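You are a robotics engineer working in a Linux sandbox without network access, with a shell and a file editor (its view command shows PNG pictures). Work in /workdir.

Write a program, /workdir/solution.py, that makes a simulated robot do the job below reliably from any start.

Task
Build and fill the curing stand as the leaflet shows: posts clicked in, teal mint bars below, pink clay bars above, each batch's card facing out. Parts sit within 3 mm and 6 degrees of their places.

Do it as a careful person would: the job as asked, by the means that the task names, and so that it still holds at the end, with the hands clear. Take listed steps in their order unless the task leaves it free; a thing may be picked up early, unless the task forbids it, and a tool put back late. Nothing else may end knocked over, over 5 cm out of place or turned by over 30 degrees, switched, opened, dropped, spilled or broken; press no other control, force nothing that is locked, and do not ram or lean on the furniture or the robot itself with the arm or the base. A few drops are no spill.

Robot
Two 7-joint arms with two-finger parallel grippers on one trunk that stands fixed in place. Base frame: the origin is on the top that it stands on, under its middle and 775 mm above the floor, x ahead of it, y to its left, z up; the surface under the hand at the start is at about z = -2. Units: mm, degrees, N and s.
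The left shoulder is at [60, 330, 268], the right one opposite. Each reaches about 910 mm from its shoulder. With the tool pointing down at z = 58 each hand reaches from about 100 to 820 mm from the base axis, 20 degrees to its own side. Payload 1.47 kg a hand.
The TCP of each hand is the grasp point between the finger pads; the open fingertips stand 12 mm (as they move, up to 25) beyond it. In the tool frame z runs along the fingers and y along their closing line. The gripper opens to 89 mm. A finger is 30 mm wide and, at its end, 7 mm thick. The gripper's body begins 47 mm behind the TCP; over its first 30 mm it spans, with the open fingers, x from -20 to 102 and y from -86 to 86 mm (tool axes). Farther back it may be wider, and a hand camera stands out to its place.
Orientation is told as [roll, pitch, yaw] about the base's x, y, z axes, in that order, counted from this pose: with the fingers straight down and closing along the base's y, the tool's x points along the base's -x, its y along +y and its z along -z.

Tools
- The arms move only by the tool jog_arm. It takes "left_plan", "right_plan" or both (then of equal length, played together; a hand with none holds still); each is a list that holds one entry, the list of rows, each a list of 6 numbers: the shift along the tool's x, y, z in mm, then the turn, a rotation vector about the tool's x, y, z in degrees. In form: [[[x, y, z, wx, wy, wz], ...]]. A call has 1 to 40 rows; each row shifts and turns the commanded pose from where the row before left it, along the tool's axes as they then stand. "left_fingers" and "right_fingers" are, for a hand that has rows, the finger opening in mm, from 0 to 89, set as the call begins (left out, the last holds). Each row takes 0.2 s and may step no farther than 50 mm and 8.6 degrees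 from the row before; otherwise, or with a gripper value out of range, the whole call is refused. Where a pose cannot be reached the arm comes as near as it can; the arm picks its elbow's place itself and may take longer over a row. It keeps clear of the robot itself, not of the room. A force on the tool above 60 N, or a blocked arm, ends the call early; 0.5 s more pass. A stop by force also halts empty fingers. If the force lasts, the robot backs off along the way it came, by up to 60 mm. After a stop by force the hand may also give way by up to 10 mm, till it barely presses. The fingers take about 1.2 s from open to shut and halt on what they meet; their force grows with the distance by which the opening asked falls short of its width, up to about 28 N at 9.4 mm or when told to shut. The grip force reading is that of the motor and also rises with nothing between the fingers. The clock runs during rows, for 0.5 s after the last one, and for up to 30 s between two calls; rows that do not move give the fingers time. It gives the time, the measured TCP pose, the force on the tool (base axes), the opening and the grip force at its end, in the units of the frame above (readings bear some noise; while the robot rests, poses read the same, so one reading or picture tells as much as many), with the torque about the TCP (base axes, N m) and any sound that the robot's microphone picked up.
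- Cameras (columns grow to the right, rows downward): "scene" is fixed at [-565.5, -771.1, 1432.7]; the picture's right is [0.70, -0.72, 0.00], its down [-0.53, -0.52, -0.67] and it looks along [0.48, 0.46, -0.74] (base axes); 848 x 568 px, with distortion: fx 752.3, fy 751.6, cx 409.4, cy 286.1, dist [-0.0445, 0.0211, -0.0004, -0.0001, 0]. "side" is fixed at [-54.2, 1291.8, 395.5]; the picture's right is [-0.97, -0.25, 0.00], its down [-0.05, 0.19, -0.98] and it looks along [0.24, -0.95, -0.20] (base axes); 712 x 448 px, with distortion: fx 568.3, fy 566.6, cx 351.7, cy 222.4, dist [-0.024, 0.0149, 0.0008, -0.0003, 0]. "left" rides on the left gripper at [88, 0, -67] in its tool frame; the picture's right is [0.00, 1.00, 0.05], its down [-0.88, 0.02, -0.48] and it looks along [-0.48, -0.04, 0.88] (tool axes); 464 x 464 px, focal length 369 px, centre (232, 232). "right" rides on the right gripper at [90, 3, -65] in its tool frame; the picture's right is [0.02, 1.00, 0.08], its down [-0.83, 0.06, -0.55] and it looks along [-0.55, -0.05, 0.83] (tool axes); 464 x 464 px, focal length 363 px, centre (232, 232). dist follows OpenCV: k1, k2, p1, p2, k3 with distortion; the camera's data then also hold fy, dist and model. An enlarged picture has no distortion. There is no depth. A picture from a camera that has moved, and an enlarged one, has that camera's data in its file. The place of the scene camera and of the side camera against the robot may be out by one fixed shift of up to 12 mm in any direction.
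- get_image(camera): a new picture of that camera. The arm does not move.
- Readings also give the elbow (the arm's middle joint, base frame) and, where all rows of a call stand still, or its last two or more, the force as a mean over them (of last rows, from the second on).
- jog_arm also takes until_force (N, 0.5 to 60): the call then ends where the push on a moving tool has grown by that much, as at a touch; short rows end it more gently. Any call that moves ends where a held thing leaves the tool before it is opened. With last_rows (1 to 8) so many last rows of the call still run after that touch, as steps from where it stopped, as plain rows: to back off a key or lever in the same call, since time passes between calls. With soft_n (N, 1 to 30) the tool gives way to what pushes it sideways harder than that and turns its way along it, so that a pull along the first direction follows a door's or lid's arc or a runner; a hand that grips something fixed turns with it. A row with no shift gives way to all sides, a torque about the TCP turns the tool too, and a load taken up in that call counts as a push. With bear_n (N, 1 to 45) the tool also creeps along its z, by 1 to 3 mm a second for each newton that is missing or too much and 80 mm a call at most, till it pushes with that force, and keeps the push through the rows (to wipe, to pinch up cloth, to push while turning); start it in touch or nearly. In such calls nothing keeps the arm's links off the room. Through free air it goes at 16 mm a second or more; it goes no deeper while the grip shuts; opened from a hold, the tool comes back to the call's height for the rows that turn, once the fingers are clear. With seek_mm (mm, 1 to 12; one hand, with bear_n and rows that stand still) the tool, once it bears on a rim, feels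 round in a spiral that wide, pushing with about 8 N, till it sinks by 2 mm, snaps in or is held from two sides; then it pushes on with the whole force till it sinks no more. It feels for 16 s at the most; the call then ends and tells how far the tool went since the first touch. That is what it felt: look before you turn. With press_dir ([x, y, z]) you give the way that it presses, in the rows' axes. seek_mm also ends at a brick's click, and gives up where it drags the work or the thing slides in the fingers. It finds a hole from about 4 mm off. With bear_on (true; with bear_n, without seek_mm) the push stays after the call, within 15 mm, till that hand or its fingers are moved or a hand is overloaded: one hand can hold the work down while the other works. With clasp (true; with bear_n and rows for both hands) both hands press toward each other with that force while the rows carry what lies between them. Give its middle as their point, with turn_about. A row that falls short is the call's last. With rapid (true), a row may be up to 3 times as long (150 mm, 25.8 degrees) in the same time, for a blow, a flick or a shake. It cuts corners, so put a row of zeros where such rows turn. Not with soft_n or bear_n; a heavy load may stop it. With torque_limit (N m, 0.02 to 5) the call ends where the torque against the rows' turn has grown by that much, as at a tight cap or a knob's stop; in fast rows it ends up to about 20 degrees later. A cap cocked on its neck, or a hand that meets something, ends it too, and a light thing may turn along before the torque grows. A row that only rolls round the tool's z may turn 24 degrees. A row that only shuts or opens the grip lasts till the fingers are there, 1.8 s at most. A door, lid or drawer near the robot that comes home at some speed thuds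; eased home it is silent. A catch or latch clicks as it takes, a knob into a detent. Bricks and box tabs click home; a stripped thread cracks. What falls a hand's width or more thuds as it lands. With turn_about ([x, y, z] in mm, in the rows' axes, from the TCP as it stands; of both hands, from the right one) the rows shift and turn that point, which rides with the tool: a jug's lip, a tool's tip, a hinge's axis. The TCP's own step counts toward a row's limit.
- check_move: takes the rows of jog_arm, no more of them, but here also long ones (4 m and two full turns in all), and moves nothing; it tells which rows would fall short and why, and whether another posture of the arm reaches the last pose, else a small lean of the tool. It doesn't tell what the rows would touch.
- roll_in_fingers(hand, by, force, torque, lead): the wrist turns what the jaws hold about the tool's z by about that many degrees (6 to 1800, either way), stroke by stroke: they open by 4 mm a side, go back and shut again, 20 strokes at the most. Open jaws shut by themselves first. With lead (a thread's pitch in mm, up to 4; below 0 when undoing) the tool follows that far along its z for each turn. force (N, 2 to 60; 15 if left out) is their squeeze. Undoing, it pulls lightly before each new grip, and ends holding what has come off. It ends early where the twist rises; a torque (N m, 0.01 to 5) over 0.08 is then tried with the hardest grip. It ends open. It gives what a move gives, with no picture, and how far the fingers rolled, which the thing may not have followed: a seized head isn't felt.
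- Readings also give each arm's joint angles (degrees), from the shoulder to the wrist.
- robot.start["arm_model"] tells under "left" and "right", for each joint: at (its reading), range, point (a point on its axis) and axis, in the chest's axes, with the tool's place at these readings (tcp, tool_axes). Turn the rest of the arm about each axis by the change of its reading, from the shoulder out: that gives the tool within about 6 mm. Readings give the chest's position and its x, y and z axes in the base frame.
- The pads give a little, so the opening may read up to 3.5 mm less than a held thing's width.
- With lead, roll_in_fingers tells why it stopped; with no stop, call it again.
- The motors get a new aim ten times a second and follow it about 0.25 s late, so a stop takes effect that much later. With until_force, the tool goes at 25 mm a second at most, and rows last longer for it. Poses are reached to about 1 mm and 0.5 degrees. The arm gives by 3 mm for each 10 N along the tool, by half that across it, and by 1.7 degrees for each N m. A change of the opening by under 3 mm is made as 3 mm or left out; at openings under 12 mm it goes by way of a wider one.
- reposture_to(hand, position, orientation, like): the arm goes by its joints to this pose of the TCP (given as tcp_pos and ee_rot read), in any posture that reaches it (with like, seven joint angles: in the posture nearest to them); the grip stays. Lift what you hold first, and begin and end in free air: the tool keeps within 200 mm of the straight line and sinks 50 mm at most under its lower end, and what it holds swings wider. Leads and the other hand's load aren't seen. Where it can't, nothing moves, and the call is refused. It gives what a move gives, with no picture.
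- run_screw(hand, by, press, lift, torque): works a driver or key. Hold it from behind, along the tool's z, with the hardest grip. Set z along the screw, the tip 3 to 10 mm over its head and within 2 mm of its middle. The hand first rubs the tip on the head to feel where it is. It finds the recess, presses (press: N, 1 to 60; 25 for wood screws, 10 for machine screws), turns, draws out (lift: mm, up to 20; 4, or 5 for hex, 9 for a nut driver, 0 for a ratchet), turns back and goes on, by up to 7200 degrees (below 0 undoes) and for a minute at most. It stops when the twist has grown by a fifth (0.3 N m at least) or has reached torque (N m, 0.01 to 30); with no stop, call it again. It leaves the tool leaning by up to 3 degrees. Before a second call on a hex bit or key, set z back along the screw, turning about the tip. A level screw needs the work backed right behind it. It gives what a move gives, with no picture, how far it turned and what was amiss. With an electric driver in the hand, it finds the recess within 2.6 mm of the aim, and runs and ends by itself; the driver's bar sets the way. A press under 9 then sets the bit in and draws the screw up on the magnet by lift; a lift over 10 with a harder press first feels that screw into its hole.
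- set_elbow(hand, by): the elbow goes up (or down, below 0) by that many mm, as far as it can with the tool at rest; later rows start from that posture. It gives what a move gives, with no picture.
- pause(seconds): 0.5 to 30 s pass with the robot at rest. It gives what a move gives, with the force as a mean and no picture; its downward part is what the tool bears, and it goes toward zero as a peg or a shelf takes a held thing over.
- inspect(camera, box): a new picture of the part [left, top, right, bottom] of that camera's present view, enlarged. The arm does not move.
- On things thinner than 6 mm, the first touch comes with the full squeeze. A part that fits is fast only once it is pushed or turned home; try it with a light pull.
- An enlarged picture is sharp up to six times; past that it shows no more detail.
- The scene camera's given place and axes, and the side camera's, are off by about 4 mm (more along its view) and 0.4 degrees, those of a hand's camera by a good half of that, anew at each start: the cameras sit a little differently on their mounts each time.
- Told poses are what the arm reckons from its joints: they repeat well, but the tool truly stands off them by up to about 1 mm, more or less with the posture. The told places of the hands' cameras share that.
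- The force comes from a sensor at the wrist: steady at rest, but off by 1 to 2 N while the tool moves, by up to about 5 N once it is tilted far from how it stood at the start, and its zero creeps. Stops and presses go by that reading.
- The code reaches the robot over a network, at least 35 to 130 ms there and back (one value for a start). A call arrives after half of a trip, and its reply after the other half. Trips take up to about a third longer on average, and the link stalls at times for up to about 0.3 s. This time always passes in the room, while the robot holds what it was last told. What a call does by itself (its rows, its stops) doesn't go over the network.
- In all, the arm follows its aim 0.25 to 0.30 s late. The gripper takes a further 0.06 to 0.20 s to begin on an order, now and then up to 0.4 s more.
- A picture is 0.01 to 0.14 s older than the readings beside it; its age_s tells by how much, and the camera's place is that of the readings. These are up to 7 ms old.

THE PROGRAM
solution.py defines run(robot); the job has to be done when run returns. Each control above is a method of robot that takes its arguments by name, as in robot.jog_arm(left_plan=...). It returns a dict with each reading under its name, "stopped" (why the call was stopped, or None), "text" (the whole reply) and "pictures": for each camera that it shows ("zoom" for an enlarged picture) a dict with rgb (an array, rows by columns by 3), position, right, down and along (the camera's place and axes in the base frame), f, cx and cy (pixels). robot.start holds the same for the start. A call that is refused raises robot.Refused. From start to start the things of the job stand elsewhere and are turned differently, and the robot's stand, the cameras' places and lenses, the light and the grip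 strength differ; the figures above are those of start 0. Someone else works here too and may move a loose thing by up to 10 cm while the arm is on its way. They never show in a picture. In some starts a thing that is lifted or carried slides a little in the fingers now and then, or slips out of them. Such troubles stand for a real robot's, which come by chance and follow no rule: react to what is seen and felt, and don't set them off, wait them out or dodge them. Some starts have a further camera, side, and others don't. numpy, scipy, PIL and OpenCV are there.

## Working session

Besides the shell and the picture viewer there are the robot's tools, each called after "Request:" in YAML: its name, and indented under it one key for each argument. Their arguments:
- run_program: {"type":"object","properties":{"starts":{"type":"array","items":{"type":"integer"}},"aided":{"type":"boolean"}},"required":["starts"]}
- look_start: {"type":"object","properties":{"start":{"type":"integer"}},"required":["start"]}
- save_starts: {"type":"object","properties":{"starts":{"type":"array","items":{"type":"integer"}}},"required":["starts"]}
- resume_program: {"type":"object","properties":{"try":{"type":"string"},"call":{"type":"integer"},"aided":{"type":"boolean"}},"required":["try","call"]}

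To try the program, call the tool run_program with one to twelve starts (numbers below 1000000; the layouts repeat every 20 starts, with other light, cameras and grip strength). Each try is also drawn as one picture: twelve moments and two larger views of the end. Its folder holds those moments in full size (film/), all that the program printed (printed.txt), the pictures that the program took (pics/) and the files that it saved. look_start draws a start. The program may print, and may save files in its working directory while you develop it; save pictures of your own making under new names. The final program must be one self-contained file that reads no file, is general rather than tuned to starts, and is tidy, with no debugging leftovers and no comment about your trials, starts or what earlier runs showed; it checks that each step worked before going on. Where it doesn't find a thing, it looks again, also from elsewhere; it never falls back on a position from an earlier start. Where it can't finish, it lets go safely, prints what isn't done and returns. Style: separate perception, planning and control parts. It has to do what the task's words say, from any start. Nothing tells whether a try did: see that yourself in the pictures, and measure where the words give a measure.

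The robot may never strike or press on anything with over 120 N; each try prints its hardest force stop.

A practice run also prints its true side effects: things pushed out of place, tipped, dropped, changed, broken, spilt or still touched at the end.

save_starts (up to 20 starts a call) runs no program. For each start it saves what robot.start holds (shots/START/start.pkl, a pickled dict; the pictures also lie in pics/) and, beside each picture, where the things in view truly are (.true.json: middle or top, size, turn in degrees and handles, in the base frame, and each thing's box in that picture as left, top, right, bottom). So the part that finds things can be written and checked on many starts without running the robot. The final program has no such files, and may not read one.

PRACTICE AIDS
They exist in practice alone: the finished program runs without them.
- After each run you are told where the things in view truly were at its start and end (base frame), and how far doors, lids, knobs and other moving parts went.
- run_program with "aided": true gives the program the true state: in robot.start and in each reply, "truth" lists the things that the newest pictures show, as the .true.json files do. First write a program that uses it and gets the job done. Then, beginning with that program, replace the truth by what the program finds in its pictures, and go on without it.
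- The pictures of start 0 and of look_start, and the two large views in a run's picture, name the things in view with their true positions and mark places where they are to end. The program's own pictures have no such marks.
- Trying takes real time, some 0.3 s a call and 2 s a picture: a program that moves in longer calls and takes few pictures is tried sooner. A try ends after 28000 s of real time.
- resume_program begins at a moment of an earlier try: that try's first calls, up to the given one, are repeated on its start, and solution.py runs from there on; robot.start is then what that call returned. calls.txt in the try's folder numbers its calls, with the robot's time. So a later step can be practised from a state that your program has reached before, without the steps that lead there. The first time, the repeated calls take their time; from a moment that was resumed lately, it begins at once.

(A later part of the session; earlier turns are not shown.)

```bash
cd /workdir && cat src/54_stroke.py src/60_arm.py src/62_pilot.py
```

```text
# ======================================================================================
# Planning: drawing a part to where it can be gripped
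# ======================================================================================

@dataclass(eq=False)
class Stroke:
    """The fingertips press on a thing and draw it to its goal, while the tool goes from its reach to the end."""
    hand: str
    thing: Thing
    opening: float
    reach: Reach
    end: np.ndarray
    goal: np.ndarray


class StrokePlanner:
    """Finds a straight stroke toward a free spot or, for a card, toward a place where it overhangs the table's edge."""
    CELL = 15.0

    def __init__(self, planner, thing, seats):
        self.planner, self.scene, self.thing = planner, planner.scene, thing
        self.obstacles = self.scene.obstacles(thing)
        if isinstance(thing.shape, Card):
            self.goals = [(card.middle, heading(card.pose[:3, 0])) for card in self.overhanging(seats)]
        else:
            self.goals = [(spot, heading(thing.pose[:3, 0])) for spot in planner.free_spots(thing)]

    def overhanging(self, seats):
        """The card at those places along the table's sides from which it can be taken to a seat."""
        scene, thing = self.scene, self.thing
        flat = (shift(LyingCard.OVERHANG - Card.HEIGHT * scene.scale[2], 0, 1) @ turn(y=90)
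                @ turn(z=-90 * np.sign(thing.pose[2, 1])))
        cards = [Thing(thing.name, LyingCard(scene.scale), "card", scene.ground @ level_pose((x, y, 0), heading((x, 0))) @ flat)
                 for x in scene.extent[:, 0] for y in range(-300, 151, 50)]
        with scene.without(thing):
            return [card for card in cards if self.planner.room_at(card.middle[None])[0] > 40
                    and self.planner.picking([card], seats, None)]

    def way_lengths(self, points):
        """How far it is from each point to a goal, with narrow ways counting more."""
        low, high = self.scene.extent
        xs, ys = (np.arange(start, end + self.CELL, self.CELL) for start, end in zip(low, high))
        spots = apply(self.scene.ground, lattice(xs, ys, [0]))
        tolls = self.CELL * np.interp(self.planner.room_at(spots, self.thing), [15, 30, 50], [12, 2, 1]).reshape(len(xs), -1)
        lengths = np.min([np.linalg.norm(spots - spot, axis=1) for spot, _ in self.goals], 0).reshape(tolls.shape)
        lengths[lengths > 2 * self.CELL] = 1e6
        for _ in xs:
            lengths = np.minimum(lengths, ndimage.minimum_filter(lengths, 3) + tolls)
        cells = (apply(inverse(self.scene.ground), points)[:, :2] - low) / self.CELL
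        return ndimage.map_coordinates(lengths, cells.T, order=1, mode="nearest")

    def moves(self):
        """Level ways for the thing, each with a turn and the angle that is then still to be turned."""
        thing, yaw = self.thing, heading(self.thing.pose[:3, 0])
        if isinstance(thing.shape, Post):
            ways = apply(turn(z=heading(thing.pose[:3, 2])), lattice(np.arange(-240, 241, 40), (-12, 0, 12), [0]))
        else:
            ways = [apply(turn(z=angle), length * EX) for angle in range(0, 360, 15) for length in (0, 25, 50, 100, 170, 260)]
        inner = self.scene.area(600, rim=-45)
        ways = [way for way in np.unique(ways, axis=0) if inner.distance(thing.middle + way + 20 * EZ) < 0]
        if isinstance(thing.shape, LyingCard):
            ways += [(spot - thing.middle) * [1, 1, 0] for spot, _ in self.goals if np.linalg.norm(spot - thing.middle) < 130]
        for way in ways:
            _, wanted = min(self.goals, key=lambda goal: np.linalg.norm(goal[0] - thing.middle - way))
            angle = wrap(wanted - yaw)
            for turned in {np.clip(angle, -most, most) for most in (0, 45, 100)}:
                if inner.distance(thing.middle + way + 20 * EZ) < 0 or (turned == angle and abs(angle) < 45):
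                    yield way, turned, abs(angle - turned)

    def drawn(self, pose, way, angle):
        """The poses along a stroke for what starts at this one."""
        return [shift(*share * way) @ turn_about(self.thing.middle, z=share * angle) @ pose for share in np.linspace(0, 1, 11)]

    def is_free(self, way, angle):
        """Whether the thing runs into nothing that it does not already touch."""
        gaps = self.obstacles.gaps(self.drawn(raised(self.thing.pose, 4), way, angle), self.thing.shape.boxes)
        return gaps.min() > min(gaps[0] - 1, 2)

    def touches(self, opening):
        """Cost and tool pose of each way to set both fingertips on the thing, in line with its length."""
        thing, box = self.thing, self.thing.boxes[0]
        length = box.pose[:3, np.argmax(box.size * (1 - abs(box.pose[2, :3])))]
        top = thing.middle + np.min(box.size / 2 / np.maximum(abs(box.pose[2, :3]), 0.01)) * EZ
        for turned, pitch in itertools.product((90, -90), PITCHES[:9]):
            tip = shift(np.sign(pitch) * PAD_WIDTH / 2, 0, -fingertip_depth(opening))
            tool = tool_pose(top, heading(length) + turned, pitch) @ tip
            cost = self.planner.tightness([raised(tool, 6)], opening, self.obstacles, 0.0)[0] + abs(pitch) / 8
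            if np.isfinite(cost):
                yield cost, tool

    def best(self, busy_hand, whim):
        thing, planner, opening = self.thing, self.planner, 28.0
        moves = [move for move in self.moves() if self.is_free(*move[:2])] if self.goals else []
        if not moves:
            return None
        now, *then = self.way_lengths(thing.middle + np.array([np.zeros(3)] + [move[0] for move in moves]))
        gains = [(now - length) / 30 + abs(turned) / 25 + 3 * (length < self.CELL and not rest)
                 for length, (_, turned, rest) in zip(then, moves)]
        options = [(max(gains) - gain + cost + planner.stretch(hand, tool) + 0.6 * (hand != busy_hand) + whim * CHANCE.random(),
                    (hand, tool, way, angle))
                   for (cost, tool), (gain, (way, angle, _)), hand
                   in itertools.product(self.touches(opening), zip(gains, moves), HANDS) if gain > 0.3]

        def evaluate(least, hand, tool, way, angle):
            # A post rolls sideways under the fingers, and only half as far as they go.
            rolled = (way - way @ thing.pose[:3, 2] * thing.pose[:3, 2]) * [1, 1, 0] * isinstance(thing.shape, Post)
            tools = self.drawn(tool, way + rolled, angle)
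            tightness = planner.tightness([raised(pose, 6) for pose in tools], opening, self.obstacles, 0.0).max()
            if not np.isfinite(tightness + planner.stretch(hand, tools[-1])):
                return None
            poses = [raised(tool, HOVER), *tools[::2], raised(tools[-1], HOVER)]
            posture, strain = planner.space(hand, self.obstacles).posture(poses)
            stroke = Stroke(hand, thing, opening, Reach(tool, posture, strain), tools[-1], self.drawn(thing.pose, way, angle)[-1])
            return least + tightness / 2 + strain, stroke

        return cheapest(options, evaluate)


# ======================================================================================
# Control: arms and cameras
# ======================================================================================

class Trouble(Exception):
    """A step did not work out; the job looks again and goes on."""


class Slip(Exception):
    """A held thing has left the fingers."""


class Rig:
    """The robot and its latest readings."""

    def __init__(self, robot):
        self.robot = robot
        self.readings, self.clicked = dict(robot.start), False
        self.arms = [Arm(self, hand) for hand in HANDS]

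    def call(self, control, **arguments):
        reply = getattr(self.robot, control)(**arguments)
        self.readings.update(reply)
        self.clicked |= any(line.startswith("heard") and ("snap" in line or "click" in line)
                            for line in reply["text"].splitlines())
        return reply

    def arm(self, hand):
        return self.arms[HANDS.index(hand)]

    def other(self, arm):
        return self.arms[1 - self.arms.index(arm)]

    def balls(self, looking=None):
        """Balls that cover the robot, but for the hand that looks."""
        bodies = [arm.chain.body(arm.joints)[:len(ARM_BALLS) if arm is looking else None] for arm in self.arms]
        return np.concatenate(bodies + [MAST_BALLS])


class Arm:
    """One arm with its gripper and camera."""
    STILL = [0.0] * 6

    def __init__(self, rig, hand):
        self.rig, self.hand = rig, hand
        start = rig.robot.start
        self.chain = Chain(start["arm_model"][hand], np.array(start["chest position"]))
        picture = rig.robot.get_image(camera=hand)["pictures"][hand]
        self.mount = Mount(inverse(self.pose) @ camera_pose(picture))
        self.focal, self.centre = picture["f"], np.array([picture["cx"], picture["cy"]])
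        self.picture_size = np.array(picture["rgb"].shape[1::-1])
        self.aim, self.load, self.least_opening = self.pose, [], 0.0
        self.shunned, self.visited = [], []

    def reading(self, name):
        return np.array(self.rig.readings[f"{self.hand}_{name}"], float)

    @property
    def pose(self):
        pose = shift(*self.reading("tcp_pos"))
        pose[:3, :3] = Rotation.from_euler("xyz", self.reading("ee_rot"), degrees=True).as_matrix()
        return pose @ TOOL_DOWN

    @property
    def joints(self):
        return self.reading("joint angles")

    @property
    def opening(self):
        return float(self.reading("width"))

    @property
    def force(self):
        return self.reading("force")

    @property
    def shape(self):
        return gripper_shape(self.opening) + self.load

    def call(self, control, **arguments):
        """Gives the robot an order for this arm, and notices if its load is gone afterwards."""
        reply = self.rig.call(control, **arguments)
        if self.load and ("left the tool" in (reply["stopped"] or "") or self.opening < self.least_opening):
            self.aim, self.load = self.pose, []
            raise Slip
        return reply

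    def jog(self, rows, opening=None, **options):
        """Plays the rows, in several calls if need be, and returns the last reply."""
        if opening is not None:
            options[f"{self.hand}_fingers"] = float(np.clip(opening, 0, FULL_OPENING))
        for first in range(0, len(rows), 40):
            options[f"{self.hand}_plan"] = [np.array(rows[first:first + 40], float).tolist()]
            reply = self.call("jog_arm", **options)
            if reply["stopped"]:
                break
        start = self.aim
        for row in rows:
            self.aim = self.aim @ nudge(row)
        if reply["stopped"]:
            way = origin(self.aim) - origin(start)
            self.aim = blend(start, self.aim, (origin(self.pose) - origin(start)) @ way / (way @ way + 1e-6))
        give = 1.5 if reply["stopped"] else 6.0 + np.linalg.norm(self.force)
        if "bear_n" in options or "soft_n" in options or not self.is_at(self.aim, give):
            self.aim = self.pose
        return reply

    def is_at(self, pose, within):
        return abs(step_between(pose, self.pose)).max() < within

    def rows_through(self, poses, stride=25.0, swing=7.0):
        """Rows from the commanded pose through the given ones, none longer than stride and swing."""
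        rows = []
        for start, end in zip([self.aim] + poses, poses):
            step = step_between(start, end)
            count = 1 + int(max(np.linalg.norm(step[:3]) / stride, np.linalg.norm(step[3:]) / swing))
            marks = [blend(start, end, share) for share in np.linspace(0, 1, count + 1)]
            rows += [step_between(a, b) for a, b in zip(marks, marks[1:])]
        return rows

    def slide(self, pose, opening=None, stride=25.0, swing=7.0, rest=0, **options):
        """Moves straight to a pose and stands still for some rows."""
        return self.jog(self.rows_through([pose], stride, swing) + [self.STILL] * rest, opening, **options)

    def back_off(self, distance, gently):
        """Rises away from a grip, slowly over the first part of the way."""
        rows = self.rows_through([backed_off(self.aim, gently)], 7)
        return self.jog(rows + self.rows_through([backed_off(self.aim, distance - gently)]) + [self.STILL])

    def trim(self, pose, points, within):
        """Shifts sideways until the points that ride on the tool are where the pose puts them."""
        for _ in range(6):
            error = (apply(self.pose, points) - apply(pose, points)).mean(0) * [1, 1, 0]
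            if np.linalg.norm(error) < within:
                break
            aim = shift(*-0.5 * error) @ self.aim
            self.jog(self.rows_through([raised(aim, 1.5), aim]))

    def set_fingers(self, opening):
        return self.jog([self.STILL] * 2, opening)

    def reposture(self, joints):
        """Goes to a posture by the joints. Returns the reply, or None if the robot declines."""
        pose = self.chain.tool(joints)[0]
        angles = Rotation.from_matrix((pose @ TOOL_DOWN)[:3, :3]).as_euler("xyz", degrees=True)
        try:
            reply = self.call("reposture_to", hand=self.hand, position=origin(pose).tolist(),
                              orientation=angles.tolist(), like=joints.tolist())
        except self.rig.robot.Refused:
            return None
        self.aim = pose if not reply["stopped"] and self.is_at(pose, 6.0) else self.pose
        return reply

    def follow(self, poses):
        """Leads the tool through the poses if the robot says that it can, and tells whether it arrived."""
        rows = self.rows_through(list(poses))[:40]
        if "fall short" not in self.rig.robot.check_move(**{f"{self.hand}_plan": [np.array(rows).tolist()]})["text"]:
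            self.jog(rows)
        return self.is_at(poses[-1], 4.0)

    def picture(self, points=None):
        """A picture from the hand, enlarged around the given points if there are any."""
        if points is None:
            return self.rig.robot.get_image(camera=self.hand)["pictures"][self.hand]
        local = apply(inverse(self.pose @ self.mount.pose), points)
        pixels = local[:, :2] / np.maximum(local[:, 2:], 10) * self.focal + self.centre
        low, high = np.clip([pixels.min(0), pixels.max(0)], 0, self.picture_size)
        half = np.clip((high - low).max() / 2, self.picture_size.min() / 11, self.picture_size.min() / 2)
        middle = np.clip((low + high) / 2, half, self.picture_size - half)
        box = [int(edge) for edge in np.r_[middle - half, middle + half]]
        return self.rig.robot.inspect(camera=self.hand, box=box)["pictures"]["zoom"]

    def view(self, points=None):
        return View(self.picture(points), self.rig.balls(self), self.mount, self.opening)

    def fingertip_views(self):
        """Enlarged pictures of each fingertip at two openings, each with the fingers that it shows."""
        pairs = []
        for opening in (30.0, FULL_OPENING):
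            self.set_fingers(opening)
            for side in (1, -1):
                tip = [0, side * (opening / 2 + 3), fingertip_depth(opening) - 8]
                view = View(self.picture(apply(self.pose, tip + 20 * BALL_POINTS)), [], self.mount)
                pairs.append((view, Thing("fingers", Fingertips(self.opening), "", view.tool)))
        return pairs


class Pilot:
    """Moves one arm at a time through free space, with the other one parked."""

    def __init__(self, rig):
        self.rig = rig
        self.scene = self.planner = None

    def adopt(self, scene):
        arms = self.rig.arms
        self.scene = scene
        self.planner = Planner(scene, {arm.hand: arm.chain for arm in arms}, {arm.hand: arm.shunned for arm in arms})

    def space(self, arm):
        other = self.rig.other(arm)
        obstacles = self.scene.obstacles() if self.scene else UNSEEN_ROOM
        return Space(arm.chain, obstacles, other.chain.body(other.joints), arm.load, arm.shunned)

    def travel(self, arm, posture):
        """Takes the arm to a posture. One that it cannot get to is shunned from then on."""
        for _ in range(2):
            there = abs(posture - arm.joints).max() < 1
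            route = [] if there else self.space(arm).route(arm.joints, posture, arm.shape, arm.visited[-8:])
            halt = posture if route is None else next((joints for joints in route if not self.swing(arm, joints)), None)
            if halt is None:
                arm.visited += route
                return
            arm.shunned.append(halt)
        raise Trouble(f"the {arm.hand} arm found no free way")

    def swing(self, arm, joints, halvings=2):
        """Turns all joints evenly and tells whether that worked. A way that bows far or is declined is gone in parts."""
        tools = arm.chain.tool(even_turn(arm.joints, joints))
        path = tools[:, :3, 3]
        chord = np.linspace(path[0], path[-1], len(path))
        if np.linalg.norm(path - chord, axis=1).max() < 170 and path[:, 2].min() > chord[:, 2].min() - 35:
            reply = arm.reposture(joints)
            if reply is not None:
                return not reply["stopped"]
            if not halvings:
                return arm.follow(tools[1:])
            halvings -= 1
        return all(self.swing(arm, part, halvings) for part in ((arm.joints + joints) / 2, joints))

    def park(self, arm):
        self.travel(arm, self.planner.parked[arm.hand])

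    def touch(self, arm, reach, opening):
        """Lowers the fingertips at the end of a reach and tells whether they met something there."""
        self.park(self.rig.other(arm))
        self.travel(arm, reach.posture)
        arm.set_fingers(opening)
        arm.slide(raised(reach.tool, 25), stride=12, rest=1)
        return bool(arm.slide(raised(reach.tool, -10), stride=1.5, until_force=3)["stopped"])

    def face(self, arm, target, distance, angles):
        """Turns the hand's camera on a target from one of several directions, each a heading and a slant."""
        space, sight, options = self.space(arm), unit([0, -0.15, 1]), []
        along = arm.mount.pose[:3, :3] @ sight
        for yaw, lean in angles:
            pose = tool_pose([0, 0, 0], yaw, heading([along[2], -along[0]]) - lean)
            pose = shift(*target - apply(pose @ arm.mount.pose, distance * sight)) @ pose
            if space.obstacles.gaps(pose, arm.shape)[0] > 15:
                posture, cost = space.posture([pose], arm.joints)
                options += [(cost + abs(lean - angles[0][1]) / 10, posture)] if cost < 6 else []
        for _, posture in sorted(options, key=lambda option: option[0])[:3]:
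            with suppress(Trouble):
                self.travel(arm, posture)
                arm.set_fingers(FULL_OPENING)
                return True
        return False


UNSEEN_ROOM = Obstacles([Box.spanning(np.eye(4), (-1500, -1500, -40), (1500, 1500, 180))])
FROM_ABOVE = list(itertools.product(range(0, 360, 45), (0, 22)))


class Lookout:
    """Takes the pictures from which the scene is known."""
    SURVEY_SPOTS = np.array([(170, -270, 0), (170, 20, 0), (380, 200, 0), (480, 40, 0), (450, -250, 0)], float)

    def __init__(self, pilot):
        self.pilot, self.rig = pilot, pilot.rig
        self.sides = dict(zip(self.rig.arms, (-1, 1)))
        self.not_found = {}

    def get_to_know(self):
        base, views = self.measure_base()
        scene = Scene(base)
        scene.survey(views)
        self.pilot.adopt(scene)
        return scene

    def measure_base(self):
        """Finds and measures the base and corrects the cameras on it. Gives the base and views of the whole table."""
        base, views, fingertips = self.find_base()
        self.pilot.adopt(Scene(base))
        wide, close = views + self.survey_views(), []
        for turned in (0, 35, -35):
            for arm in self.rig.arms:
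                self.study_base(arm, turned, wide, close)
            measured = calibrate(calibrate(base, wide, fingertips, (10, 6, 3)), wide + close, fingertips, (3, 1.5, 1))
            if all(support(measured, [view for view in close if view.mount is arm.mount]) > 0.6 for arm in self.rig.arms):
                return measured, wide
            for arm in self.rig.arms:
                arm.mount.correction = np.eye(4)
        raise Trouble("the base could not be measured")

    def find_base(self):
        views, fingertips = [], []
        for ahead, aside, yaw in ((400, 130, 25), (330, 300, 0), (480, 200, 45)):
            for arm, side in self.sides.items():
                if self.pilot.face(arm, np.array([ahead, -side * aside, 0]), 600, [(side * yaw, 16)]):
                    views.append(arm.view())
            fingertips = fingertips or [pair for arm in self.rig.arms for pair in arm.fingertip_views()]
            base = find_base(views)
            if base:
                return calibrate(base, views, fingertips, (10, 6, 3, 1.5)), views, fingertips
        raise Trouble("the base is not in sight")

    def study_base(self, arm, turned, wide, close):
        """Adds views of the whole base and of both of its ends from several sides."""
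        ground = self.pilot.scene.ground
        self.pilot.park(self.rig.other(arm))
        for around, lean in ((20, 25), (90, 30), (160, 0), (90, -20)):
            yaw = heading(ground[:3, 1]) + self.sides[arm] * around + turned
            if self.pilot.face(arm, apply(ground, 20 * EZ), 410, [(yaw + extra, lean) for extra in (0, 20, -20)]):
                wide.append(arm.view())
                close += [arm.view(apply(ground, [end, 0, 20]) + 60 * BALL_POINTS) for end in (-150, 150)]

    def survey_views(self, scatter=0.0):
        views = []
        for arm, side in self.sides.items():
            self.pilot.park(self.rig.other(arm))
            for spot in self.SURVEY_SPOTS * [side, 1, 1]:
                target = apply(self.pilot.scene.ground, spot + CHANCE.uniform(-scatter, scatter, 3) * [1, 1, 0])
                if self.pilot.face(arm, target, 520, FROM_ABOVE):
                    views.append(arm.view())
        return views

    def views_around(self, point):
        """Views of a place from up to four sides."""
        views, first = [], CHANCE.uniform(0, 90)
        for arm in sorted(self.rig.arms, key=lambda arm: abs(np.linalg.norm((point - arm.chain.shoulder)[:2]) - 380)):
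            for yaw in first + np.arange(0, 360, 90) if len(views) < 3 else []:
                self.pilot.park(self.rig.other(arm))
                if self.pilot.face(arm, point, 430, [(yaw, 20), (yaw + 180, -20), (yaw + 30, 12)]):
                    views.append(arm.view())
        return views

    def look_around(self, point):
        scene = self.pilot.scene
        point = np.r_[point[:2], scene.floor + 40]
        self.update(self.views_around(point), point)

    def find_missing(self):
        """Looks where something was last seen, and then all over the table from new places."""
        scene = self.pilot.scene
        if scene.last_seen is not None:
            self.look_around(scene.last_seen)
        if scene.missing():
            self.update(self.survey_views(scatter=70), None)
        self.not_found = scene.missing()

    def update(self, views, around):
        scene = self.pilot.scene
        for thing in list(scene.things):
            if around is None or np.linalg.norm((thing.position - around)[:2]) < 200:
                scene.confirm(thing, views)
        for tumbled in (False, True) if views else ():
            scene.find_missing(views, around, tumbled)
```

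```bash
cd /workdir && cat src/64_fitting.py src/70_job.py
```

```text
# ======================================================================================
# Control: putting a held part into its seat
# ======================================================================================

def height_over(arm, tool):
    return origin(arm.pose)[2] - origin(tool)[2]


def touch_down(arm, tool, depth, foot, within):
    """Lowers the held part until it meets something, and tells how far that is above its seat."""
    above = raised(tool, depth + 6)
    if not arm.slide(above, stride=5, until_force=5)["stopped"]:
        arm.trim(above, foot, within)
        arm.slide(raised(arm.aim, -depth - 11), stride=1.5, until_force=4)
    return height_over(arm, tool)


def press(arm, force, done):
    """Presses straight down, harder and harder, until done or at that force, and lets up again."""
    start = arm.aim
    for _ in range(16):
        if done() or arm.force[2] > force:
            break
        astray = np.clip(origin(arm.pose) - origin(start) - 0.3 * arm.force, -3, 3)
        arm.slide(shift(-astray[0], -astray[1], -3) @ arm.aim, stride=2.5)
    arm.slide(raised(start, height_over(arm, start)), stride=6)


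def set_down(arm, thing, held, tool, depth):
    """Lowers a part into its place. Where it catches on the way in, it is pressed lightly."""
    if 2 < touch_down(arm, tool, depth, [origin(held)], 0.7) < depth - 1.5:
        press(arm, 8, lambda: height_over(arm, tool) < 1.5)
    return abs(height_over(arm, tool)) < 3.5


def seat_post(arm, post, held, tool, depth):
    """Sticks the post into its socket, where it may still have to be pressed home."""
    foot = apply(held, [-Post.LENGTH * post.shape.scale * EZ])
    if depth - 5 < touch_down(arm, tool, depth, foot, 0.8) < depth + 5:
        arm.jog([arm.STILL] * 3, bear_n=8, seek_mm=4, press_dir=(-arm.pose[2, :3]).tolist())
    return height_over(arm, tool) < depth - 6


def dip(arm, above, depth, across):
    """Lowers the held part from above a rim to a depth below it. If it meets the rim, it feels across for the opening."""
    bottom, lowest = raised(arm.aim, -above - depth), depth
    steps = list(np.diff([0.0, -0.8, -1.5, 0.8, 1.5, 2.2, -2.2, -2.9, 2.9, 0.0]))
    while steps:
        touched = arm.slide(raised(arm.aim, bottom[2, 3] - arm.aim[2, 3]), stride=1, until_force=3)["stopped"]
        height = height_over(arm, bottom)
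        if not touched or height < 1.5:
            return True
        if height > lowest - 0.7:
            arm.slide(shift(*steps.pop(0) * across) @ arm.aim)
        lowest = min(lowest, height)
    return False


def edge_up(arm, way, most):
    """Shifts along a way in small steps, by so much at most, until the held part just meets something."""
    before = arm.force
    for _ in range(round(most / 0.6)):
        arm.slide(shift(*0.6 * way) @ arm.aim)
        if (before - arm.force) @ way > 1.5:
            arm.slide(shift(*-0.7 * way) @ arm.aim)
            break


def seat_card(arm, card, held, tool, depth):
    """Feels for the holder's top, dips one corner into the slot, slides it to the slot's end, and swings the rest in.

    Meanwhile the card leans forward, which keeps the rear finger off the bars.
    """
    goal, tilt = tool @ held, 9
    end = min((1, -1), key=lambda side: slant(goal @ turn(y=-tilt * side) @ inverse(held)))
    corner = shift(x=-end * Card.WIDTH / 2 * card.shape.scale[0])

    def swung(pose, **angles):
        return pose @ held @ corner @ turn(**angles) @ inverse(held @ corner)

    def over(height, back):
        return swung(goal @ shift(4 * end, back, depth + height) @ turn(x=3.5) @ inverse(held), y=-tilt * end)

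    arm.slide(over(20, -3), stride=8, swing=3, until_force=4)
    if not arm.slide(over(-6, -3), stride=1.5, until_force=3)["stopped"]:
        return False
    rim = height_over(arm, over(0, -3))
    arm.jog(arm.rows_through([over(rim + 2, -3), over(rim + 2, 0)], 2), until_force=8)
    if not dip(arm, 2, 5, goal[:3, 1]):
        return False
    edge_up(arm, -end * goal[:3, 0], 9)
    arm.slide(swung(arm.aim, y=tilt * end), stride=1.5, swing=1.5)
    arm.slide(raised(arm.aim, -depth), stride=1.5, until_force=5)
    press(arm, 5, lambda: height_over(arm, tool) < rim + 1.5)
    arm.slide(swung(arm.aim, x=-3.5), swing=1)
    return height_over(arm, tool) < rim + 3.5


SEATING = {Bar: set_down, Post: seat_post, Shelf: set_down, Card: seat_card}


# ======================================================================================
# Control: the job
# ======================================================================================

STEPS = ("mint bar", "mint card", "post", "upper shelf", "clay bar", "clay card")
CHECKED_STEPS = ("post", "clay card")
ARM_ERROR = np.array([0.8, 0.8, 0.1, 0.02, 0.02, 0.15])


class Transfer:
    """Takes one thing with one arm and sets it down."""

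    def __init__(self, pilot, picking):
        self.pilot, self.scene, self.planner = pilot, pilot.scene, pilot.planner
        self.arm = pilot.rig.arm(picking.hand)
        self.picking, self.thing, self.width = picking, picking.thing, picking.width
        self.held = inverse(picking.reach.tool) @ self.thing.lifted
        self.opening = min(self.width + 2 * handling(self.thing).taking, FULL_OPENING)

    def carry_out(self, needed):
        """If the thing does not go into a seat, it is set on a free spot, or back where it was."""
        arm, thing = self.arm, self.thing
        try:
            self.take(needed)
            former = Seat(thing.name, thing.pose, depth=self.picking.seats[0].depth)
            for seats in (self.picking.seats, *self.planner.free_seats(thing), [former]):
                pose = self.put(seats)
                if pose is not None:
                    break
            self.leave(self.put_down_here() if pose is None else pose)
        except Slip:
            self.scene.last_seen = origin(arm.pose)
            arm.slide(raised(arm.aim, 40), stride=10)
            raise Trouble(f"the {thing.name} slipped out of the fingers") from None

    def take(self, needed):
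        """Grips the thing and lifts it. Its edges must have the needed support in the pictures."""
        arm, thing = self.arm, self.thing
        self.pilot.park(self.pilot.rig.other(arm))
        views = self.side_views()
        self.pilot.travel(arm, self.picking.reach.posture)
        arm.set_fingers(self.opening)
        tool, rating = self.approach(views, needed)
        if not self.is_between_fingers(tool, rating - 0.12):
            arm.slide(backed_off(tool, HOVER), stride=15)
            tool, _ = self.approach([], max(needed, rating - 0.15))
        if not arm.is_at(tool, 3.5) or not self.grip():
            arm.set_fingers(self.opening)
            arm.slide(backed_off(tool, HOVER), stride=15)
            arm.shunned.append(self.picking.reach.posture)
            self.scene.lose(thing)
            raise Trouble(f"the fingers did not get hold of the {thing.name}")
        self.scene.take(thing)
        self.hold(inverse(nudge(step_between(tool, arm.pose) * [1, 0, 1, 0, 1, 0])) @ self.held)
        arm.back_off(HOVER, gently=20)

    def side_views(self):
        """A card is looked at from the side as well, since the hand that grips it sees it edge on."""
        thing, facing = self.thing, heading(self.thing.pose[:3, 1])
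        angles = [(facing + turned, 35) for turned in (0, 180, 40, -40, 140, -140)]
        looking = isinstance(thing.shape, Card) and self.pilot.face(self.arm, thing.middle, 270, angles)
        return [self.arm.view()] if looking else []

    def approach(self, views, needed):
        """Looks at the thing and its neighbours and lowers the open fingers. Gives the grip and the edges' support."""
        thing, scene, views = self.thing, self.scene, views + [self.arm.view()]
        for other in [other for other in scene.things if np.linalg.norm(other.position - thing.position) < 110]:
            if other not in scene.seated:
                scene.confirm(other, views, needed if other is thing else 0.35)
        if thing not in scene.things:
            raise Trouble(f"the {thing.name} is not where it was")
        tool = thing.lifted @ inverse(self.held)
        if not np.isfinite(self.planner.tightness([tool], self.opening, scene.obstacles(thing), 0.0)[0]):
            raise Trouble(f"there is no room for that grip on the {thing.name}")
        self.lower(tool)
        return tool, support(thing, views, scene.screens(thing))

    def lower(self, tool):
        self.arm.slide(tool, stride=5, until_force=6)

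    def is_between_fingers(self, tool, needed):
        return self.arm.is_at(tool, 3.5) and staying(self.thing, [self.arm.view()], self.scene.screens(self.thing)) > needed

    def grip(self):
        self.arm.set_fingers(0)
        return max(self.width - 5, 0.6) < self.arm.opening < self.width + 3

    def hold(self, held):
        self.held = held
        self.arm.load, self.arm.least_opening = self.thing.at(held).boxes, max(self.width - 6, 0.6)

    def check_hold(self, view):
        """Sees how the thing sits in the fingers, and tells whether that is about as before."""
        pads = view.tool @ shift(z=fingertip_depth(self.width) - 10)
        held = inverse(view.tool) @ fit_in_hand(self.thing.at(view.tool @ self.held), view, self.scene.screens(), pads).pose
        change = step_between(self.held, held)
        self.hold(held)
        return abs(change).max() < 6

    def put(self, seats):
        """Brings the thing into one of the seats and gives its pose there, or None if it does not go in."""
        arm, thing = self.arm, self.thing
        for _ in range(4):
            placing = self.planner.placing(arm.hand, thing, self.held, self.width, seats)
            if placing is None:
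                break
            seat, goal = placing.seat, placing.goal
            elsewhere = [other for other in seats if np.linalg.norm(origin(other.pose) - origin(seat.pose)) > 1]
            if not self.carry(placing.reach):
                seats = elsewhere or seats
                continue
            view = arm.view()
            if self.check_hold(view):
                if seat.rack:
                    screens = self.scene.screens(seat.rack) + thing.at(view.tool @ self.held).screens
                    seen = fit(seat.rack, [view], ARM_ERROR, shift(*origin(goal)), (2.5, 1.5), screens)
                    goal = seen.pose @ inverse(seat.rack.pose) @ goal
                seating = SEATING[type(thing.shape)] if seat.depth else set_down
                if seating(arm, thing, self.held, goal @ inverse(self.held), seat.depth):
                    return placing.goal
                seats = seats if seat.depth else elsewhere
            arm.back_off(HOVER - height_over(arm, placing.reach.tool), gently=20)
        return None

    def carry(self, reach):
        """Brings the thing over its place and tells whether that worked."""
        over = backed_off(reach.tool, LOOK)
        with suppress(Trouble):
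            self.pilot.travel(self.arm, reach.posture)
            self.arm.slide(over, stride=14, rest=1)
        return self.arm.is_at(over, 4.0)

    def put_down_here(self):
        """Lowers the thing onto whatever is under it and gives its pose there."""
        arm = self.arm
        arm.slide(raised(arm.aim, self.scene.floor - origin(arm.pose)[2]), stride=5, until_force=4)
        return arm.pose @ self.held

    def leave(self, pose):
        arm, thing = self.arm, self.thing
        arm.load, thing.pose = [], pose
        arm.set_fingers(self.width + 2 * handling(thing).leaving)
        self.scene.things.append(thing)
        arm.back_off(HOVER, gently=28)
        # A post in its socket is checked by touch, when it is pressed home.
        if not any(isinstance(thing.shape, Post) and seat.misfit(thing) < 1 for seat in seats_for(thing.name, self.scene)):
            self.scene.confirm(thing, [arm.view()])


class Scooping(Transfer):
    """Takes a card that overhangs the table by its faces: one finger passes under the edge and raises it."""

    def side_views(self):
        return [self.arm.view()] if self.pilot.face(self.arm, self.thing.middle, 270, FROM_ABOVE) else []

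    def lower(self, tool):
        arm, (beside, *onward) = self.arm, scoop(self.thing, tool)
        if not arm.slide(beside, stride=8, until_force=6)["stopped"]:
            arm.jog(arm.rows_through(onward + [tool], 2), until_force=5)

    def is_between_fingers(self, tool, needed):
        return True


def draw(pilot, stroke):
    """Sets the fingertips on a thing and draws it over the table."""
    arm, thing, tool = pilot.rig.arm(stroke.hand), stroke.thing, stroke.reach.tool
    if pilot.touch(arm, stroke.reach, stroke.opening):
        end = raised(stroke.end, height_over(arm, tool))
        arm.jog([arm.STILL] * 3 + arm.rows_through([end], 8, 3), bear_n=4)
        thing.pose = stroke.goal
    arm.back_off(HOVER, gently=14)
    pilot.scene.last_held[thing.name] = thing.pose
    pilot.scene.confirm(thing, [arm.view()], 0.6)


class Job:
    """Works through the leaflet's steps."""
    MOST_TROUBLES = 12

    def __init__(self, robot):
        self.rig = Rig(robot)
        self.pilot = Pilot(self.rig)
        self.lookout = Lookout(self.pilot)
        self.scene, self.busy_hand = None, HANDS[1]

    def left_to_do(self):
        seated = [thing.name for thing in self.scene.seated] if self.scene else []
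        return {name: PARTS[name][2] - seated.count(name) for name in STEPS if seated.count(name) < PARTS[name][2]}

    def work(self):
        self.scene = self.lookout.get_to_know()
        troubles, fewest = 0, np.inf
        while self.left_to_do() and troubles < self.MOST_TROUBLES:
            try:
                self.step(troubles)
            except Trouble as trouble:
                print(f"Looking again: {trouble}.")
                troubles += 0.5
            left = sum(self.left_to_do().values())
            troubles, fewest = (0, left) if left < fewest else (troubles + 0.5, fewest)

    def step(self, troubles):
        """Moves one thing. After troubles, the choices vary and a poorer sight of a thing will do."""
        scene, name = self.scene, next(iter(self.left_to_do()))
        if scene.missing() and (scene.missing() != self.lookout.not_found or troubles):
            self.lookout.find_missing()
        self.tick_off(name)
        loose, seats = self.open_work(name)
        if name == next(iter(self.left_to_do()), None):
            if not loose:
                raise Trouble(f"a {name} is nowhere to be seen")
            move = self.pilot.planner.next_move(loose, seats, self.busy_hand, whim=max(troubles - 1, 0))
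            if not move:
                scene.lose(loose[0])
                raise Trouble(f"there is no way to take the {name}")
            self.busy_hand, self.rig.clicked = move.hand, False
            if isinstance(move, Stroke):
                draw(self.pilot, move)
            else:
                transfer = Scooping if isinstance(move.thing.shape, LyingCard) else Transfer
                transfer(self.pilot, move).carry_out(needed=max(0.6 - 0.08 * troubles, 0.3))
            self.tick_off(name)
        if name in CHECKED_STEPS and name not in self.left_to_do():
            self.lookout.look_around(scene.base.position)

    def open_work(self, name):
        """The loose parts of that name, and their empty seats."""
        scene = self.scene
        seats = [seat for seat in seats_for(name, scene)
                 if not any(thing.name == name and seat.misfit(thing) < 3 for thing in scene.seated)]
        return [thing for thing in scene.named(name) if thing not in scene.seated], seats

    def tick_off(self, name):
        """Notes the parts that are seen in their seats; a post must also have clicked, and a card stand upright."""
        for thing, seat in itertools.product(*self.open_work(name)):
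            for _ in range(3 if isinstance(thing.shape, Card) else 0):
                if thing in self.scene.things and seat.misfit(thing) < 2.5 and angle_between(thing.pose[:3, 2], EZ) > 3.5:
                    self.straighten(thing, seat)
            if thing in self.scene.things and seat.misfit(thing) < 1:
                if isinstance(thing.shape, Post):
                    self.press_home(thing)
                self.scene.seated.append(thing)

    def touch(self, thing, point, yaws):
        """Sets shut fingertips on a point of a thing. Gives the arm and the pose in which it should have touched."""
        plan = self.pilot.planner.pressing(thing, point, yaws, self.busy_hand)
        if plan is None:
            raise Trouble(f"there is no way to press on the {thing.name}")
        self.busy_hand, reach = plan
        arm = self.rig.arm(self.busy_hand)
        self.pilot.touch(arm, reach, 0)
        return arm, reach.tool

    def press_home(self, post):
        """Presses on the post's pin until it clicks or goes no deeper."""
        rig = self.rig
        if not rig.clicked:
            yaws = heading(-rig.arm(self.busy_hand).pose[:3, 0]) + np.array(sorted(range(-150, 181, 30), key=abs))
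            arm, tool = self.touch(post, apply(post.pose, Post.PIN_LENGTH * post.shape.scale * EZ), yaws)
            press(arm, 47, lambda: rig.clicked or height_over(arm, tool) < -8)
            height = height_over(arm, tool)
            arm.slide(raised(tool, LOOK))
            if not rig.clicked and not -8 < height < 3:
                self.scene.lose(post)
                raise Trouble("the post did not click in")
        rig.clicked = False

    def straighten(self, card, seat):
        """Draws the upper edge of a card that leans in its slot over its foot."""
        across, top = seat.pose[:3, 1], apply(card.pose, Card.HEIGHT * card.shape.scale * EZ)
        arm, _ = self.touch(card, top - 9 * across, heading(across) + np.array([0, 180]))
        way = across * np.clip((card.position - top) @ across, -5.5, 5.5)
        arm.jog(arm.rows_through([raised(arm.aim, -1), shift(*way - EZ) @ arm.aim, shift(*way + 3 * EZ) @ arm.aim], 1))
        arm.back_off(HOVER, gently=7)
        card.pose = seat.pose
        self.scene.confirm(card, [arm.view()])


def run(robot):
    job = Job(robot)
    try:
        job.work()
    except Trouble as trouble:
        print(f"Stopping: {trouble}.")
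    for arm in job.rig.arms if job.pilot.planner else []:
        with suppress(Trouble):
            job.pilot.park(arm)
    left = ", ".join(f"{count} x {name}" for name, count in job.left_to_do().items())
    print(f"Not done: {left}." if left else "The stand is built and filled.")
```

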